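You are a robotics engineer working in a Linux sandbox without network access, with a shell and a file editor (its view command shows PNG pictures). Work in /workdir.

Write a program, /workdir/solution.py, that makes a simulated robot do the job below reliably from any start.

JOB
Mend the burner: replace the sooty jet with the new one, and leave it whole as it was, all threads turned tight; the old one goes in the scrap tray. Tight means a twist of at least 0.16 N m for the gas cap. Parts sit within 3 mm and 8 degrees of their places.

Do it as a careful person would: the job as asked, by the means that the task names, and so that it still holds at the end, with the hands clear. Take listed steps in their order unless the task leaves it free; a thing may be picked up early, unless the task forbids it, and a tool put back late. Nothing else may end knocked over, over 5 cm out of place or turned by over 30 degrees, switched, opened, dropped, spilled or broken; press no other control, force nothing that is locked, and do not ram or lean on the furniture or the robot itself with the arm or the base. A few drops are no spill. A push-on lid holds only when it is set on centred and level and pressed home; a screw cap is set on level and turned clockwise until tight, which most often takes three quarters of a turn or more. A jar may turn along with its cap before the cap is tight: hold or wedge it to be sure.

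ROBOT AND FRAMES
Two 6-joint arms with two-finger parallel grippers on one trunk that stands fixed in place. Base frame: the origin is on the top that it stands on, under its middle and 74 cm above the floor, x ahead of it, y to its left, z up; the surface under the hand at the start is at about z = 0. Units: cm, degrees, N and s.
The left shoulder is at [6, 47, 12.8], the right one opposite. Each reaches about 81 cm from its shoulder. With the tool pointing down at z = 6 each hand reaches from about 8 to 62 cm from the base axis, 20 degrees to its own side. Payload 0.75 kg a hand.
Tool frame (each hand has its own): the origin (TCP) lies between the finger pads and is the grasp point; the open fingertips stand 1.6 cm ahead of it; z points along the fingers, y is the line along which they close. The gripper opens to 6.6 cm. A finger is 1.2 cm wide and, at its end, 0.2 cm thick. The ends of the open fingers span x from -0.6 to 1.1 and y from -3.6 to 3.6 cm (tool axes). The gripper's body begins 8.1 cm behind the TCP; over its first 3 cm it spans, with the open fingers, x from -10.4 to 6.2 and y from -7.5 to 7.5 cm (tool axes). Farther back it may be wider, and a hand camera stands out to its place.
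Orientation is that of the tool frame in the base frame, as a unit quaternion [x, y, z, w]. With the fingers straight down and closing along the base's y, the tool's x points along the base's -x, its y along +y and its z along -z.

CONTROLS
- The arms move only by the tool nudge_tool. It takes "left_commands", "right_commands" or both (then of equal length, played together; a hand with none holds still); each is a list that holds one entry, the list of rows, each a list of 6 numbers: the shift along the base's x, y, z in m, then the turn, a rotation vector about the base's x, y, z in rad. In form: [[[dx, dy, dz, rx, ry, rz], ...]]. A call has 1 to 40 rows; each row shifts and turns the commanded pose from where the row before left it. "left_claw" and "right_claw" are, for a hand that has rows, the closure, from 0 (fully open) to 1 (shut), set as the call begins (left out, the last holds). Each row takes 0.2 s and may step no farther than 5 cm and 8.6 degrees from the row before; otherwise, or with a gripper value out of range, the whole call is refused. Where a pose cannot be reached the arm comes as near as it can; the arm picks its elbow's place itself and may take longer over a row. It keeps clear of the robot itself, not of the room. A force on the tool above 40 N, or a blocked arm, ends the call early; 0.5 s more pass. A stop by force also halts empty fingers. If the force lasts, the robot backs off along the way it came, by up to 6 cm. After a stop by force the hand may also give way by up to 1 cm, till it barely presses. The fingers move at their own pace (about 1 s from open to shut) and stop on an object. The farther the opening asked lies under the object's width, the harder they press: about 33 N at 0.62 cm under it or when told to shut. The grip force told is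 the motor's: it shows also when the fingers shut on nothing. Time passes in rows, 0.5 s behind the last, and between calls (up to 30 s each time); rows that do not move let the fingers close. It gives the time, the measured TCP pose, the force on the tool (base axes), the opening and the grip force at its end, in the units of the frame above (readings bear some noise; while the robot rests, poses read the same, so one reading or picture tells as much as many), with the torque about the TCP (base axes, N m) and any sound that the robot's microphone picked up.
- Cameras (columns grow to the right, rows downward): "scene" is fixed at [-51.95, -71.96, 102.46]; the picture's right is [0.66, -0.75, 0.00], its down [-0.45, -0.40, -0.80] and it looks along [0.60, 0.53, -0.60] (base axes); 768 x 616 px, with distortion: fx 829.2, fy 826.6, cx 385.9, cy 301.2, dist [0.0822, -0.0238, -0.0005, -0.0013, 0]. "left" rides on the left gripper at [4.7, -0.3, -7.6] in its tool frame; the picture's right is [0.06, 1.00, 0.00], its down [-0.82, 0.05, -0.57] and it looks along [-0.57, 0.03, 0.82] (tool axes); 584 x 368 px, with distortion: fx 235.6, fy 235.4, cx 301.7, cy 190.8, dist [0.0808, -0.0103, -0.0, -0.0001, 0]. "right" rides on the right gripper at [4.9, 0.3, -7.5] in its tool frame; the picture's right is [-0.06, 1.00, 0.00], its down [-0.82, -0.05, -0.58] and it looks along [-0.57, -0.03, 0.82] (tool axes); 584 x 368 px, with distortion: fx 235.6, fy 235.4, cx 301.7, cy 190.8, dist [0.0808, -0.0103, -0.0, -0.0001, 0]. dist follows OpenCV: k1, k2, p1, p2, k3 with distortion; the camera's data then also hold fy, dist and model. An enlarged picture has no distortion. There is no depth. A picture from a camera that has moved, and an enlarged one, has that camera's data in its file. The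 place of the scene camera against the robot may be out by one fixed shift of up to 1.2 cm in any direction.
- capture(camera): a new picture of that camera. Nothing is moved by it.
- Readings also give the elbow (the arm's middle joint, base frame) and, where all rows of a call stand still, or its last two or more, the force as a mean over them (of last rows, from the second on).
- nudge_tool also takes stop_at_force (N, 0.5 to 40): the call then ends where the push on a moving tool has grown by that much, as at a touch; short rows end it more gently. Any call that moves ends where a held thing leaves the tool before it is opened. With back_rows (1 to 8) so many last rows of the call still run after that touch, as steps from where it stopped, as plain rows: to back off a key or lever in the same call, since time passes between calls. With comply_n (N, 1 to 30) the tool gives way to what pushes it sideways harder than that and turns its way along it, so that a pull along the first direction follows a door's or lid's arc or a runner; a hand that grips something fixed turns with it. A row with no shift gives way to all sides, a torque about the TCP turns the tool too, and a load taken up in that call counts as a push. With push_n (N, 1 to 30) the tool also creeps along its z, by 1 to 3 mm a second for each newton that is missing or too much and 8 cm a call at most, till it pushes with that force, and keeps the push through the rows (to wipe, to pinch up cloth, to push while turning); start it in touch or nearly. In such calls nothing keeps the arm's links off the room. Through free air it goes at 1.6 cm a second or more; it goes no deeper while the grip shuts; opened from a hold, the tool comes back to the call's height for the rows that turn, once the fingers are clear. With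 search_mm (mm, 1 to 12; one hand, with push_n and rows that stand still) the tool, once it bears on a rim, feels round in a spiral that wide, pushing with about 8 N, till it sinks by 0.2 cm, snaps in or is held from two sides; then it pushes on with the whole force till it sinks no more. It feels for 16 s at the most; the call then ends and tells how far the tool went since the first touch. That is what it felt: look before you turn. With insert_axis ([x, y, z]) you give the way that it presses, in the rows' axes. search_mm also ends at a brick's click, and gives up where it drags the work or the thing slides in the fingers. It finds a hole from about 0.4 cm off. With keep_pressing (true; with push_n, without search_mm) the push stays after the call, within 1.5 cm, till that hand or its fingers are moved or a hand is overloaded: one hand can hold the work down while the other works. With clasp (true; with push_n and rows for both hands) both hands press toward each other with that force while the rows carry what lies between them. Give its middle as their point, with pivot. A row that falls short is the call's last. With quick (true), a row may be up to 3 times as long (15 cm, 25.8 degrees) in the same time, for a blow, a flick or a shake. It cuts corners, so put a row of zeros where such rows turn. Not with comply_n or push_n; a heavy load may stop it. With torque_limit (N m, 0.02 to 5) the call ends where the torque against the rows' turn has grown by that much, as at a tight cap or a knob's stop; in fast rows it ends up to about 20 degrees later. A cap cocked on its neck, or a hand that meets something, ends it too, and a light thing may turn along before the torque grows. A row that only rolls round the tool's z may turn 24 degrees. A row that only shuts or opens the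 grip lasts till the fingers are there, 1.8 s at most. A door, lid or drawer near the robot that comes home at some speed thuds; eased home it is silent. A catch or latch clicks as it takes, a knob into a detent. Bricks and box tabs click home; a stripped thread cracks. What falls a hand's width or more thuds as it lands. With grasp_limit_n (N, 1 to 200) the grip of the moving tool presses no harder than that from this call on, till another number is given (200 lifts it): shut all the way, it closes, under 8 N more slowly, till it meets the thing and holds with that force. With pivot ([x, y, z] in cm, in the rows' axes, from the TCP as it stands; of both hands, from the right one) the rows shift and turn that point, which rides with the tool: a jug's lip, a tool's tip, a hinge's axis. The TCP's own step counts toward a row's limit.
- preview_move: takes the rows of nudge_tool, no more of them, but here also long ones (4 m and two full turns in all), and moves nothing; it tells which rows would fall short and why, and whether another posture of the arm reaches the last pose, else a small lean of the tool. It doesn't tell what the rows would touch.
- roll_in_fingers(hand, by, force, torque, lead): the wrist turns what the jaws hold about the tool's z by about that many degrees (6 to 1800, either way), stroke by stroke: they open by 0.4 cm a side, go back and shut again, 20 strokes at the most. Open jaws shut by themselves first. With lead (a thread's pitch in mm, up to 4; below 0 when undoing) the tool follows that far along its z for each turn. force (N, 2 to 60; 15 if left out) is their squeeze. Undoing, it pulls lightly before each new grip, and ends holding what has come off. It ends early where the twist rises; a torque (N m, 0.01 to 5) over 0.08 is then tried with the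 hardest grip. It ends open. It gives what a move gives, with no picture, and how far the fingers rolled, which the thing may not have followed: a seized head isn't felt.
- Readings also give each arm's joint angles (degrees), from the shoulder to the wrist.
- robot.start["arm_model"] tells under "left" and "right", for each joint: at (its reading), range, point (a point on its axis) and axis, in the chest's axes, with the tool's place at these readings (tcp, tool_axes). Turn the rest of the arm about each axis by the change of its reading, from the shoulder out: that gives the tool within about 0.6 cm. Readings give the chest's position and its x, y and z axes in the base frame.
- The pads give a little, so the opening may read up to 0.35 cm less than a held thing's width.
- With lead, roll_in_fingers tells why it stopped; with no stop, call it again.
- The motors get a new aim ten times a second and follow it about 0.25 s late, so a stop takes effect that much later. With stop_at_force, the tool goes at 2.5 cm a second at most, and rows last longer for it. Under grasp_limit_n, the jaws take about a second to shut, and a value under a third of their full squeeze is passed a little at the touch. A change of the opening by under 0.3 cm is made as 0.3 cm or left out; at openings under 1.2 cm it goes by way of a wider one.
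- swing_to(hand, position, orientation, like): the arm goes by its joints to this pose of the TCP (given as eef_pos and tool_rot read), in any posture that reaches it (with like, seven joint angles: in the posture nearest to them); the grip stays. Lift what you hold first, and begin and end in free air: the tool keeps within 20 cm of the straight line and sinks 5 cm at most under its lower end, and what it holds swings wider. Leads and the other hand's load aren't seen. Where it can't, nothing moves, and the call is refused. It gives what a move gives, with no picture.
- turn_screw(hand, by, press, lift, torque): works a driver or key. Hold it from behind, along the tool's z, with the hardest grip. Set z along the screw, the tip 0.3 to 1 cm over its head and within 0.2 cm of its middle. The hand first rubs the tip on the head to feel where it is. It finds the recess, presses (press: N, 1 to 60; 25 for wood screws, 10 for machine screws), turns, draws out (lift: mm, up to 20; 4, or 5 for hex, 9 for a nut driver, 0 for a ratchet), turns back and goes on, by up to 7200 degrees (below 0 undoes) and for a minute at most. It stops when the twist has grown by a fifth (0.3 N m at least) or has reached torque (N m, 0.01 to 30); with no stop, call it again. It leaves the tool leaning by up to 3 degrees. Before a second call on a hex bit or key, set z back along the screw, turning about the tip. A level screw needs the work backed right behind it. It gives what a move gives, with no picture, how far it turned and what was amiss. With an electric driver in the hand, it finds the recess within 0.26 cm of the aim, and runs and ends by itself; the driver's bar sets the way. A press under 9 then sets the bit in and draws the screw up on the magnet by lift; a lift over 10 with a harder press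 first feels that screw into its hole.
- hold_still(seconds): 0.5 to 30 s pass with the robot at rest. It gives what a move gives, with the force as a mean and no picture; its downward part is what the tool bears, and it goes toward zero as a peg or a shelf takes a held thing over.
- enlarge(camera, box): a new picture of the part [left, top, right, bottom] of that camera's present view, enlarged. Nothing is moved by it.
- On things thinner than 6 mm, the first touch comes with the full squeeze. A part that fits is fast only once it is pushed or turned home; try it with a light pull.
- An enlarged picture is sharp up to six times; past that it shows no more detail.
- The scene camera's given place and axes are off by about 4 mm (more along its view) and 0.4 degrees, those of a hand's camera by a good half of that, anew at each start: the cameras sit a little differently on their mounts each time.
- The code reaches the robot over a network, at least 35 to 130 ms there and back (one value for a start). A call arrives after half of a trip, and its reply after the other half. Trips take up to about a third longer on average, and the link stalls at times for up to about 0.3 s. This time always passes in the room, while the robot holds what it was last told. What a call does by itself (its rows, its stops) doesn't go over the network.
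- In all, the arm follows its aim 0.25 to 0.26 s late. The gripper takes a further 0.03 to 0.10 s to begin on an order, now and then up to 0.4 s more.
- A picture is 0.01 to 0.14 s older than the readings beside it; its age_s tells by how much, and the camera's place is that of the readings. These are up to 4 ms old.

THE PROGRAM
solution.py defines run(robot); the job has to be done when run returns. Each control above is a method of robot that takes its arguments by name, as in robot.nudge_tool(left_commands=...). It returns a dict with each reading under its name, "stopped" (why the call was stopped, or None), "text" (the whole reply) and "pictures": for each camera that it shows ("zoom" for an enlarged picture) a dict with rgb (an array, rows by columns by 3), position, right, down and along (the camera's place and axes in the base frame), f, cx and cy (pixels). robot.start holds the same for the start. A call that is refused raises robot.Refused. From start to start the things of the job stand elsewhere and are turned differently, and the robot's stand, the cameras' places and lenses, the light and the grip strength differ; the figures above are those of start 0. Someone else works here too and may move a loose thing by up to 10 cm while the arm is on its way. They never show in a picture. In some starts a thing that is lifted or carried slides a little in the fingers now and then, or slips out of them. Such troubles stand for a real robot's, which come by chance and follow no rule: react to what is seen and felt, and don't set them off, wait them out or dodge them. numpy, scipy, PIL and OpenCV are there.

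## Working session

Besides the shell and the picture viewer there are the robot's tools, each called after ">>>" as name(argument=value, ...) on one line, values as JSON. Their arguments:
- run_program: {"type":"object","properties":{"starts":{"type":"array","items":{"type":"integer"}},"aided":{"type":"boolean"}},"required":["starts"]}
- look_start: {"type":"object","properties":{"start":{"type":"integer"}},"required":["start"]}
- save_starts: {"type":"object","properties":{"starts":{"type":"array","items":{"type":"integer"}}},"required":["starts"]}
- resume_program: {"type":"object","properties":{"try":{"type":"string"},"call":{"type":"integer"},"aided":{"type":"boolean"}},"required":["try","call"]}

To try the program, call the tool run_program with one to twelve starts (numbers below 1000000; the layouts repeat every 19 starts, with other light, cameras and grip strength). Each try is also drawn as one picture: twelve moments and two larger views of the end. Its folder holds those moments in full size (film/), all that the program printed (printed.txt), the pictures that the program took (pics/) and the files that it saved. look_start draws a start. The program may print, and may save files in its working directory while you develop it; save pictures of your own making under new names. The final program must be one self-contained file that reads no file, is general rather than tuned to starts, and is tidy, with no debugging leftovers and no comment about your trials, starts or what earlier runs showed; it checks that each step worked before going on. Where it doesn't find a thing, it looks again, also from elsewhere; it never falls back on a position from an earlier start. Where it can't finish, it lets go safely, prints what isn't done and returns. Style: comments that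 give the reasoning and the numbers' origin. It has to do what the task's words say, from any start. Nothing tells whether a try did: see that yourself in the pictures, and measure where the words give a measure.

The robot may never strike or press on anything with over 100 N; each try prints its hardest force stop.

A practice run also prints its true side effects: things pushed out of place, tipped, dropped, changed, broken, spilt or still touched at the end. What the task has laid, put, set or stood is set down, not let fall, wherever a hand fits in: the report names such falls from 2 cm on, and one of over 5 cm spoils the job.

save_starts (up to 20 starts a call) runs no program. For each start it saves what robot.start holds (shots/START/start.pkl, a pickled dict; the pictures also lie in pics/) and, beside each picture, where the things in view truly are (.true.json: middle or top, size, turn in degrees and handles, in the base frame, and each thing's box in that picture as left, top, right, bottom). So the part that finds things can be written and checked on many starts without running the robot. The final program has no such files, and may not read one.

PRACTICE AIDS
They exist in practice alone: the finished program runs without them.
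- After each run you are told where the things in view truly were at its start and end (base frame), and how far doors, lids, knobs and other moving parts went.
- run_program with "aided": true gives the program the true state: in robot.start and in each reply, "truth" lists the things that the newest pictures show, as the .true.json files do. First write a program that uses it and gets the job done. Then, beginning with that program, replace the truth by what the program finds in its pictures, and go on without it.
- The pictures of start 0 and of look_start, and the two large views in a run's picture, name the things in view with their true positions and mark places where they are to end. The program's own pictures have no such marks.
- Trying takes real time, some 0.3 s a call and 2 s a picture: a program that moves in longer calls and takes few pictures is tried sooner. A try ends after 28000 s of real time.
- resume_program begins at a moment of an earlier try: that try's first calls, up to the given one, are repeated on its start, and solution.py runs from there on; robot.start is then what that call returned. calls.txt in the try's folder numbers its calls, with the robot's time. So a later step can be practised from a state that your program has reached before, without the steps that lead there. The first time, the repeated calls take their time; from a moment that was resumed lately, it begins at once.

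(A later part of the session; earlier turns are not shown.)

```bash
cd /workdir; md5sum solution.py my/old/final_v1.py; ls runs | tail -20; ls runs/038_start500; for d in runs/038_*; do echo $d $(wc -l < $d/calls.txt) $(cat $d/printed.txt | tail -2); done
```

```text
b33dd3f8b860e603f0233a31e3488fd7  solution.py
b33dd3f8b860e603f0233a31e3488fd7  my/old/final_v1.py
034_start66
034_start67
034_start68
034_start69
034_start70
035_start65
036_start63
037_start63
038_start500
038_start501
038_start502
038_start503
038_start504
038_start505
038_start506
038_start507
038_start508
038_start509
038_start510
038_start511
calls.txt
film
film.png
pics
printed.txt
solution.py
runs/038_start500 282 The burner is mended, and the sooty jet lies in the scrap tray.
runs/038_start501 277 The burner is mended, and the sooty jet lies in the scrap tray.
runs/038_start502 275 The burner is mended, and the sooty jet lies in the scrap tray.
runs/038_start503 296 The burner is mended, and the sooty jet lies in the scrap tray.
runs/038_start504 332 The burner is mended, and the sooty jet lies in the scrap tray.
runs/038_start505 272 The burner is mended, and the sooty jet lies in the scrap tray.
runs/038_start506 261 The burner is mended, and the sooty jet lies in the scrap tray.
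runs/038_start507 299 The burner is mended, and the sooty jet lies in the scrap tray.
runs/038_start508 290 The burner is mended, and the sooty jet lies in the scrap tray.
runs/038_start509 292 The burner is mended, and the sooty jet lies in the scrap tray.
runs/038_start510 284 The burner is mended, and the sooty jet lies in the scrap tray.
runs/038_start511 272 The burner is mended, and the sooty jet lies in the scrap tray.
```

View /workdir/runs/038_start504/film.png

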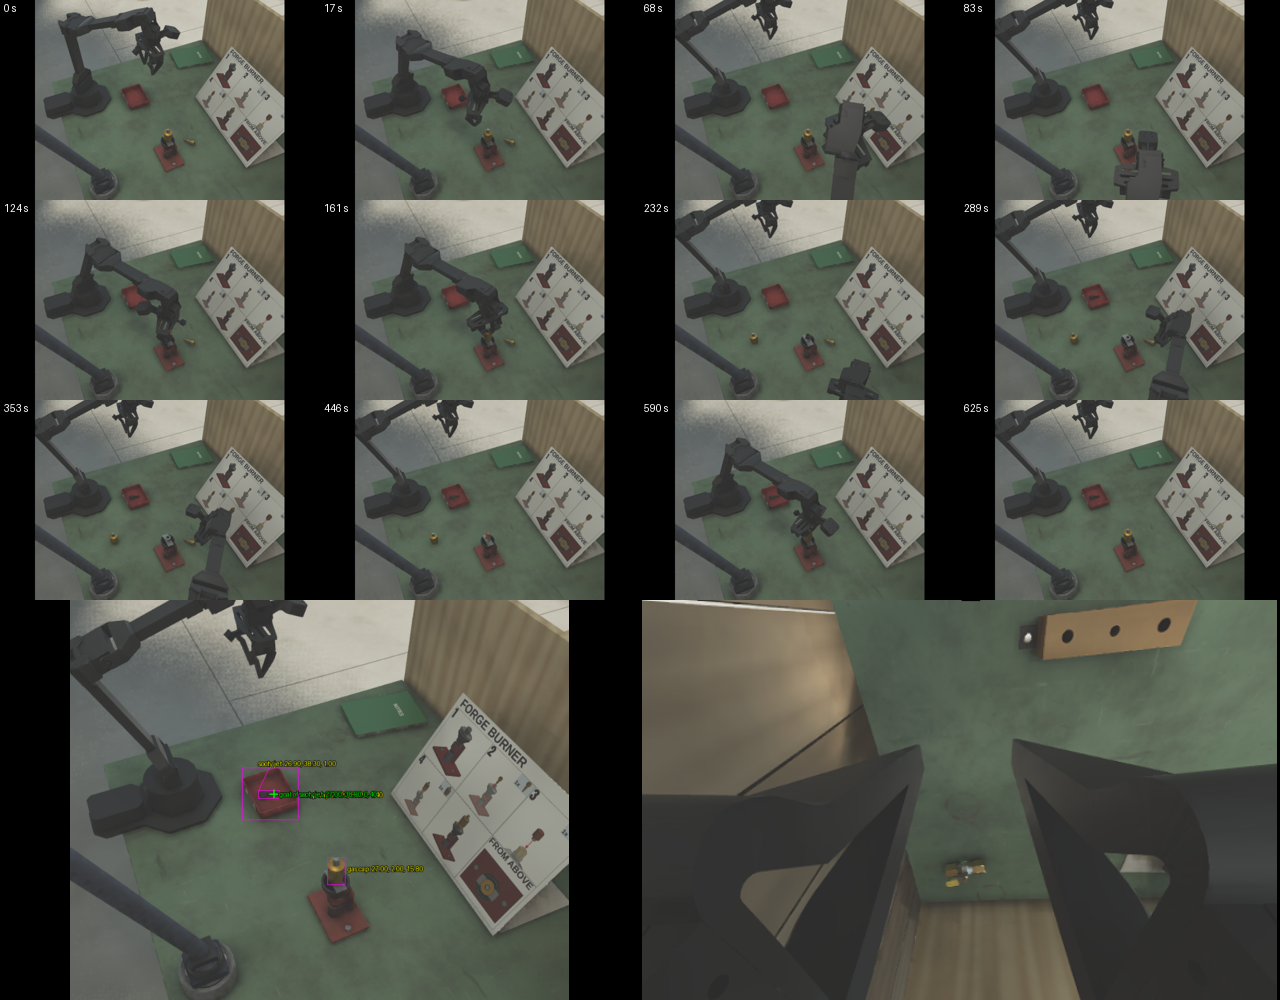

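```bash
cd /workdir; cat runs/038_start504/printed.txt; head -c 6000 runs/038_start504/calls.txt; ls runs/038_start504/film runs/038_start504/pics | head -60
```

```text
The burner is mended, and the sooty jet lies in the scrap tray.
1 2.6 s nudge_tool
2 3.9 s nudge_tool
3 4.0 s capture
4 4.1 s capture
5 6.3 s nudge_tool
6 6.4 s capture
7 6.6 s enlarge
8 12.1 s nudge_tool
9 12.2 s capture
10 12.4 s enlarge
11 14.8 s nudge_tool
12 14.9 s enlarge
13 17.4 s nudge_tool
14 17.5 s enlarge
15 22.1 s nudge_tool
16 22.2 s enlarge
17 27.2 s nudge_tool
18 27.3 s enlarge
19 31.2 s nudge_tool
20 31.4 s enlarge
21 36.8 s nudge_tool
22 36.9 s capture
23 39.7 s nudge_tool
24 42.6 s nudge_tool
25 42.7 s enlarge
26 45.6 s nudge_tool
27 45.8 s enlarge
28 49.8 s nudge_tool
29 49.9 s enlarge
30 56.0 s nudge_tool
31 56.1 s enlarge
32 60.3 s nudge_tool
33 60.4 s enlarge
34 68.3 s nudge_tool
35 68.4 s capture
36 69.2 s capture
37 72.3 s nudge_tool
38 73.7 s nudge_tool
39 73.8 s capture
40 75.3 s nudge_tool
41 77.4 s nudge_tool
42 77.5 s capture
43 77.7 s enlarge
44 79.1 s enlarge
45 82.8 s nudge_tool
46 82.9 s capture
47 83.2 s enlarge
48 83.4 s capture
49 85.6 s nudge_tool
50 85.8 s capture
51 87.9 s nudge_tool
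52 88.0 s capture
53 90.0 s nudge_tool
54 90.1 s capture
55 92.4 s nudge_tool
56 92.5 s capture
57 95.7 s nudge_tool
58 95.8 s capture
59 97.7 s nudge_tool
60 99.9 s nudge_tool
61 100.0 s capture
62 102.1 s nudge_tool
63 102.2 s capture
64 104.9 s nudge_tool
65 105.0 s enlarge
66 106.0 s capture
67 110.0 s nudge_tool
68 110.1 s capture
69 110.4 s enlarge
70 116.9 s nudge_tool
71 117.9 s nudge_tool
72 118.1 s enlarge
73 121.1 s nudge_tool
74 123.9 s nudge_tool
75 125.5 s nudge_tool
76 129.3 s nudge_tool
77 130.8 s nudge_tool
78 134.6 s nudge_tool
79 136.0 s nudge_tool
80 139.8 s nudge_tool
81 141.1 s nudge_tool
82 144.9 s nudge_tool
83 146.3 s nudge_tool
84 150.1 s nudge_tool
85 151.6 s nudge_tool
86 155.4 s nudge_tool
87 156.8 s nudge_tool
88 160.6 s nudge_tool
89 161.8 s nudge_tool
90 165.6 s nudge_tool
91 167.1 s nudge_tool
92 170.9 s nudge_tool
93 172.3 s nudge_tool
94 174.2 s nudge_tool
95 181.0 s nudge_tool
96 182.5 s nudge_tool
97 182.6 s enlarge
98 183.0 s enlarge
99 186.2 s nudge_tool
100 187.6 s nudge_tool
101 189.6 s nudge_tool
102 192.1 s nudge_tool
103 196.8 s nudge_tool
104 196.9 s enlarge
105 199.7 s nudge_tool
106 201.1 s nudge_tool
107 202.6 s nudge_tool
108 204.8 s nudge_tool
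109 204.9 s enlarge
110 211.6 s nudge_tool
111 215.8 s nudge_tool
112 217.3 s nudge_tool
113 217.4 s enlarge
114 217.7 s enlarge
115 218.0 s enlarge
116 221.6 s nudge_tool
117 223.0 s nudge_tool
118 224.9 s nudge_tool
119 226.7 s nudge_tool
120 231.9 s nudge_tool
121 232.0 s enlarge
122 232.3 s enlarge
123 234.9 s nudge_tool
124 236.6 s nudge_tool
125 238.0 s nudge_tool
126 240.2 s nudge_tool
127 240.3 s enlarge
128 240.6 s enlarge
129 245.6 s nudge_tool
130 249.8 s nudge_tool
131 251.0 s nudge_tool
132 251.1 s enlarge
133 251.5 s enlarge
134 254.5 s nudge_tool
135 255.9 s nudge_tool
136 258.3 s nudge_tool
137 261.0 s nudge_tool
138 265.4 s nudge_tool
139 265.6 s enlarge
140 266.0 s enlarge
141 268.6 s nudge_tool
142 270.1 s nudge_tool
143 271.3 s nudge_tool
144 273.3 s nudge_tool
145 273.4 s enlarge
146 277.6 s nudge_tool
147 282.5 s nudge_tool
148 283.5 s nudge_tool
149 283.6 s enlarge
150 285.7 s nudge_tool
151 286.8 s nudge_tool
152 288.4 s nudge_tool
153 288.5 s capture
154 291.9 s nudge_tool
155 293.4 s nudge_tool
156 293.5 s capture
157 295.7 s nudge_tool
158 295.8 s enlarge
159 301.4 s nudge_tool
160 302.8 s nudge_tool
161 302.9 s enlarge
162 305.7 s nudge_tool
163 306.8 s nudge_tool
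164 309.0 s nudge_tool
165 309.2 s capture
166 312.7 s nudge_tool
167 314.1 s nudge_tool
168 314.2 s capture
169 316.4 s nudge_tool
170 316.5 s enlarge
171 321.8 s nudge_tool
172 323.2 s nudge_tool
173 323.4 s enlarge
174 327.2 s nudge_tool
175 330.8 s nudge_tool
176 331.9 s nudge_tool
177 333.7 s nudge_tool
178 333.8 s capture
179 337.2 s nudge_tool
180 338.6 s nudge_tool
181 338.8 s capture
182 340.9 s nudge_tool
183 341.0 s enlarge
184 346.6 s nudge_tool
185 348.0 s nudge_tool
186 348.1 s enlarge
187 349.8 s nudge_tool
188 350.8 s nudge_tool
189 352.4 s nudge_tool
190 352.5 s capture
191 356.0 s nudge_tool
192 357.6 s nudge_tool
193 357.7 s capture
194 359.9 s nudge_tool
195 360.0 s enlarge
196 365.4 s nudge_tool
197 366.9 s nudge_tool
198 367.1 s enlarge
199 370.8 s nudge_tool
200 373.4 s nudge_tool
201 374.6 s nudge_tool
202 377.0 s nudge_tool
203 378.6 s nudge_tool
204 385.5 s nudge_tool
205 385.6 s enlarge
206 386.0 s enlarge
207 388.6 s nudge_tool
208 391.5 s nudge_tool
209 392.7 s nudge_tool
210 394.9 s nudge_tool
211 395.2 s enlarge
212 395.4 s enlarge
213 397.6 s nudge_tool
214 397.7 s enlarge
215 398.2 s enlarge
216 404.6 s nudge_tool
217 405.6 s nudge_tool
218 405.8 s enlarge
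219 406.1 s enlarge
220 409.1 s nudge_tool
221 410.5 s nudge_tool
222 412.7 s nudge_tool
223 414.5 s nudge_tool
224 419.4 s nudge_tool
225 419.5 s enlarge
226 419.8 s enlarge
227 420.2 s enlarge
228 423.2 s nudge_tool
229 426.0 s nudge_tool
230 428.8 s nudge_tool
231 430.4 s nudge_tool
232 431.6 s nudge_tool
233 433.5 s nudge_tool
234 433.6 s enlarge
235 434.1 s enlarge
236 434.5 s enlarge
237 438.3 s nudge_tool
238 438.4 s enlarge
239 438.8 s enlarge
240 439.2 s enlarge
241 445.8 s nudge_tool
242 449.9 s nudge_tool
243 451.1 s nudge_tool
244 451.2 s enlarge
245 454.4 s nudge_tool
246 455.8 s nudge_tool
247 458.0 s nudge_tool
248 459.7 s nudge_tool
249 465.2 s nudge_tool
250 465.3 s enlarge
251 465.6 s enlarge
252 468.7 s nudge_tool
253 471.5 s nudge_tool
254 474.3 s nudge_tool
255 474.4 s enlarge
256 475.8 s nudge_tool
257 477.8 s nudge_tool
258 477.9 s enlarge
259 478.3 s enlarge
260 482.0 s nudge_tool
261 482.1 s enlarge
262 482.4 s enlarge
263 486.8 s nudge_tool
264 488.1 s nudge_tool
265 488.2 s enlarge
266 491.2 s nudge_tool
267 494.2 s nudge_tool
268 496.9 s nudge_tool
269 503.5 s nudge_tool
270 504.7 s nudge_tool
271 508.5 s nudge_tool
272 510.5 s nudge_tool
273 517.2 s nudge_tool
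274 518.6 s nudge_tool
275 522.4 s nudge_tool
276 524.4 s nudge_tool
277 531.1 s nudge_tool
278 532.3 s nudge_tool
279 536.1 s nudge_tool
280 538.2 s nudge_tool
281 544.8 s nudge_tool
282runs/038_start504/film:
00_0s.png
01_17s.png
02_68s.png
03_83s.png
04_124s.png
05_161s.png
06_232s.png
07_289s.png
08_353s.png
09_446s.png
10_590s.png
11_625s.png

runs/038_start504/pics:
000_left.json
000_left.png
000_right.json
000_right.png
000_scene.json
000_scene.png
003_scene.json
003_scene.png
004_scene.json
004_scene.png
006_left.json
006_left.png
007_zoom.json
007_zoom.png
010_left.json
010_left.png
011_zoom.json
011_zoom.png
013_zoom.json
013_zoom.png
016_zoom.json
016_zoom.png
018_zoom.json
018_zoom.png
021_zoom.json
021_zoom.png
023_zoom.json
023_zoom.png
026_left.json
026_left.png
030_zoom.json
030_zoom.png
032_zoom.json
032_zoom.png
035_zoom.json
035_zoom.png
038_zoom.json
038_zoom.png
040_zoom.json
040_zoom.png
043_right.json
043_right.png
044_scene.json
044_scene.png
047_left.json
```

```bash
cd /workdir; ls runs/038_start504/pics | grep png | tr '\n' ' '; echo; sed -n 281,340p runs/038_start504/calls.txt | tr '\n' ';'; echo; cat src/90_run.py; cat my/build.sh
```

```text
000_left.png 000_right.png 000_scene.png 003_scene.png 004_scene.png 006_left.png 007_zoom.png 010_left.png 011_zoom.png 013_zoom.png 016_zoom.png 018_zoom.png 021_zoom.png 023_zoom.png 026_left.png 030_zoom.png 032_zoom.png 035_zoom.png 038_zoom.png 040_zoom.png 043_right.png 044_scene.png 047_left.png 051_right.png 052_zoom.png 053_zoom.png 056_right.png 057_zoom.png 058_scene.png 060_right.png 062_right.png 065_right.png 067_right.png 070_right.png 073_left.png 076_left.png 078_zoom.png 079_scene.png 081_left.png 082_zoom.png 086_zoom.png 118_zoom.png 119_zoom.png 126_zoom.png 132_zoom.png 137_zoom.png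 138_zoom.png 139_zoom.png 146_zoom.png 147_zoom.png 152_zoom.png 153_zoom.png 158_zoom.png 159_zoom.png 166_zoom.png 167_zoom.png 172_zoom.png 177_zoom.png 181_scene.png 184_right.png 186_zoom.png 189_zoom.png 194_scene.png 197_right.png 199_zoom.png 202_zoom.png 208_scene.png 211_right.png 213_zoom.png 216_zoom.png 221_scene.png 224_right.png 226_zoom.png 229_zoom.png 237_zoom.png 238_zoom.png 244_zoom.png 245_zoom.png 247_zoom.png 248_zoom.png 251_zoom.png 252_zoom.png 259_zoom.png 260_zoom.png 261_zoom.png 268_zoom.png 269_zoom.png 270_zoom.png 272_zoom.png 273_zoom.png 274_zoom.png 279_zoom.png 285_zoom.png 286_zoom.png 291_zoom.png 294_zoom.png 295_zoom.png 297_zoom.png 298_zoom.png 301_zoom.png 328_zoom.png 329_zoom.png 332_zoom.png 367_scene.png 369_left.png 370_zoom.png 371_zoom.png 
281 544.8 s nudge_tool;282 546.0 s nudge_tool;283 549.8 s nudge_tool;284 551.8 s nudge_tool;285 560.5 s nudge_tool;286 562.4 s nudge_tool;287 564.2 s nudge_tool;288 567.9 s nudge_tool;289 568.1 s enlarge;290 568.5 s enlarge;291 572.5 s nudge_tool;292 573.8 s nudge_tool;293 573.9 s enlarge;294 576.9 s nudge_tool;295 579.7 s nudge_tool;296 582.6 s nudge_tool;297 584.2 s nudge_tool;298 585.2 s nudge_tool;299 586.2 s nudge_tool;300 587.2 s nudge_tool;301 588.3 s nudge_tool;302 589.3 s nudge_tool;303 590.3 s nudge_tool;304 591.3 s nudge_tool;305 592.3 s nudge_tool;306 593.3 s nudge_tool;307 594.4 s nudge_tool;308 595.4 s nudge_tool;309 596.4 s nudge_tool;310 597.4 s nudge_tool;311 598.4 s nudge_tool;312 599.5 s nudge_tool;313 600.5 s nudge_tool;314 601.5 s nudge_tool;315 602.5 s nudge_tool;316 603.5 s nudge_tool;317 604.6 s nudge_tool;318 605.6 s nudge_tool;319 606.6 s nudge_tool;320 607.6 s nudge_tool;321 608.6 s nudge_tool;322 609.7 s nudge_tool;323 610.7 s nudge_tool;324 611.7 s nudge_tool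;325 613.1 s nudge_tool;326 615.0 s nudge_tool;327 615.1 s capture;328 618.8 s nudge_tool;329 618.9 s capture;330 619.1 s enlarge;331 619.5 s enlarge;332 624.8 s nudge_tool;
def run(robot):
    job = Job(robot)
    steps = [
        ("look over the bench", job.survey),
        ("take the gas cap off", job.take_cap_off),
        ("stand the filter in the rack", job.take_filter_out),
        ("lay the sooty jet in the scrap tray", lambda: job.bring(job.old_jet, job.scrap)),
        ("fit the new jet", lambda: job.install(job.new_jet, job.neck)),
        ("fit the filter", lambda: job.install(job.filter, job.new_head)),
        ("screw the gas cap on tight", job.put_cap_on),
        ("check the scrap tray", job.check_scrap),
    ]
    try:
        while steps:
            steps[0][1]()
            steps.pop(0)
        print("The burner is mended, and the sooty jet lies in the scrap tray.")
    except Exception as trouble:        # whatever it is, the hands are still to be cleared
        print(f"Stopped because {trouble}. Not done: {'; '.join(name for name, _ in steps)}.")
    try:
        job.stand_back()
    except Exception as trouble:
        print(f"The hands are not clear, because {trouble}.")
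#!/bin/bash
# usage: build.sh [extra files appended]  (no args: the final program)
cd /workdir
if [ $# -eq 0 ]; then F=$(ls src/[0-9]*.py); else F="$(ls src/[0-8]*.py) $@"; fi
python3 -c "
import sys
open('solution.py','w').write('\n\n\n'.join(open(f).read().strip('\n') for f in sys.argv[1:])+'\n')" $F
python3 -m py_compile solution.py && wc -l solution.py
```

```bash
cd /workdir; wc -l src/*; sed -n 1,120p solution.py
```

```text
   92 src/10_geom.py
  351 src/20_fit.py
   67 src/25_things.py
  176 src/30_kin.py
  224 src/40_arm.py
  323 src/50_see.py
  159 src/60_plan.py
  213 src/70_job.py
  137 src/80_cap.py
   23 src/90_run.py
 1765 total
"""Mends the burner: takes off the gas cap and the filter, swaps the sooty jet for the new one, puts
the filter back and screws the cap on tight.

The arms' readings are some degrees off and their joints sag and stick, while the holes leave a
millimetre of play or less. So each arm's errors are first learned from views of the bolted burner,
and before each grasp or insertion the part and its seat are measured with the camera of the very
hand that does it. A part is looked at again once it has been let go; one that has slipped or been
moved is sought and taken anew.
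"""
import cv2
import numpy as np
from scipy.optimize import least_squares
from scipy.spatial import ConvexHull
from scipy.spatial.transform import Rotation

# ------------------------------------------------------------------------------------------------
# Geometry. Poses are 4 x 4 matrices; lengths are in cm and angles in degrees unless said otherwise.
# ------------------------------------------------------------------------------------------------
X, Y, Z = np.eye(3)


def unit(v):
    v = np.asarray(v, float)
    return v / np.maximum(np.linalg.norm(v, axis=-1, keepdims=True), 1e-12)


def turn(axis, degrees):
    return Rotation.from_rotvec(unit(axis) * np.radians(degrees)).as_matrix()


def pose(position=(0, 0, 0), axes=np.eye(3)):
    T = np.eye(4)
    T[:3, :3], T[:3, 3] = axes, position
    return T


def inv(T):
    return pose(-T[:3, :3].T @ T[:3, 3], T[:3, :3].T)


def apply(T, points):
    return np.asarray(points, float) @ T[:3, :3].T + T[:3, 3]


def shifted(T, by):
    """One pose or an array of them, shifted."""
    T = T.copy()
    T[..., :3, 3] += by
    return T


def backed(T, cm):
    """One pose or an array of them, drawn back along its z."""
    return shifted(T, -cm * T[..., :3, 2])


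def rotvec(R):
    """The turn of a rotation matrix (or of a pose), in radians."""
    return Rotation.from_matrix(R[:3, :3]).as_rotvec()


def turned(T, by, about):
    """T turned by a rotation vector (radians) about a point."""
    R = Rotation.from_rotvec(by).as_matrix()
    return pose(about - R @ about, R) @ T


def angle(a, b):
    return float(np.degrees(np.arccos(np.clip(unit(a) @ unit(b), -1, 1))))


def swing(a, b):
    """The smallest rotation that takes direction a to direction b."""
    axis = np.cross(a, b)
    if np.linalg.norm(axis) < 1e-9:
        axis = np.cross(a, X if abs(unit(a)[0]) < 0.9 else Y)
    return turn(axis, angle(a, b))


def respun(T, towards):
    """T spun about its z so that its y points as nearly as it can in a direction."""
    x = unit(np.cross(towards, T[:3, 2]))
    return pose(T[:3, 3], np.c_[x, np.cross(T[:3, 2], x), T[:3, 2]])


def spun(poses, degrees):
    """Each of some poses at each of some spins about its z."""
    return np.asarray(poses)[:, None] @ np.array([pose(axes=turn(Z, spin)) for spin in degrees])


def heading(v):
    return float(np.degrees(np.arctan2(v[1], v[0])))


# ------------------------------------------------------------------------------------------------
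# Seeing. A thing is a list of convex pieces. Its pose is found by laying the outlines of these
# pieces on the colour edges of a picture.
# ------------------------------------------------------------------------------------------------

# Typical colours (RGB), read off pictures. Only the steps from one to another are used, which hold
# under any colour cast and brightness.
COLOURS = {
    "table": (108, 133, 108), "red": (122, 73, 68), "steel": (128, 130, 132), "iron": (60, 61, 60),
    "hole": (28, 28, 28), "brass": (126, 105, 54), "copper": (142, 94, 66), "soot": (49, 48, 45),
    "finger": (50, 51, 51), "wood": (150, 122, 86), "paper": (182, 186, 178),
}
MATERIALS = list(COLOURS)
FINGER = MATERIALS.index("finger")
# Brightness, red against green, yellow against blue. Brightness counts less: it varies with shading.
OPPONENT = np.array([[0.13, 0.13, 0.13], [1.0, -1.0, 0.0], [0.4, 0.4, -0.8]], np.float32)
TINTS = np.array(list(COLOURS.values()), float) @ OPPONENT.T
SHADE = 0.6     # of its light is left to a surface that is turned away or lies under the hand


class Cone:
    """A cut cone or cylinder along z. With outline=False it only hides what lies behind it."""

    def __init__(self, material, z0, z1, r0, r1=None, at=(0.0, 0.0), outline=True):
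        self.material, self.outline = MATERIALS.index(material), outline
        self.z0, self.z1, self.r0, self.r1 = z0, z1, r0, r0 if r1 is None else r1
```

```bash
cd /workdir; cat > my/mont.py <<'E'
import sys, cv2, numpy as np
d=sys.argv[1]; out=sys.argv[2]; names=sys.argv[3:]
ims=[]
for n in names:
    im=cv2.imread(f"{d}/pics/{n}.png"); h,w=im.shape[:2]
    s=min(400/w,300/h); im=cv2.resize(im,(int(w*s),int(h*s)),interpolation=cv2.INTER_AREA)
    c=np.zeros((300,400,3),np.uint8); c[:im.shape[0],:im.shape[1]]=im
    cv2.putText(c,n,(4,16),0,0.55,(0,255,255),1); ims.append(c)
while len(ims)%4: ims.append(np.zeros((300,400,3),np.uint8))
cv2.imwrite(out,np.vstack([np.hstack(ims[i:i+4]) for i in range(0,len(ims),4)]))
E
python3 my/mont.py runs/038_start504 my/m504.png 177_zoom 181_scene 184_right 186_zoom 189_zoom 194_scene 197_right 199_zoom 202_zoom 208_scene 211_right 213_zoom 216_zoom 221_scene 224_right 226_zoom 229_zoom 237_zoom 244_zoom 247_zoom
```

```text
(no output)
```

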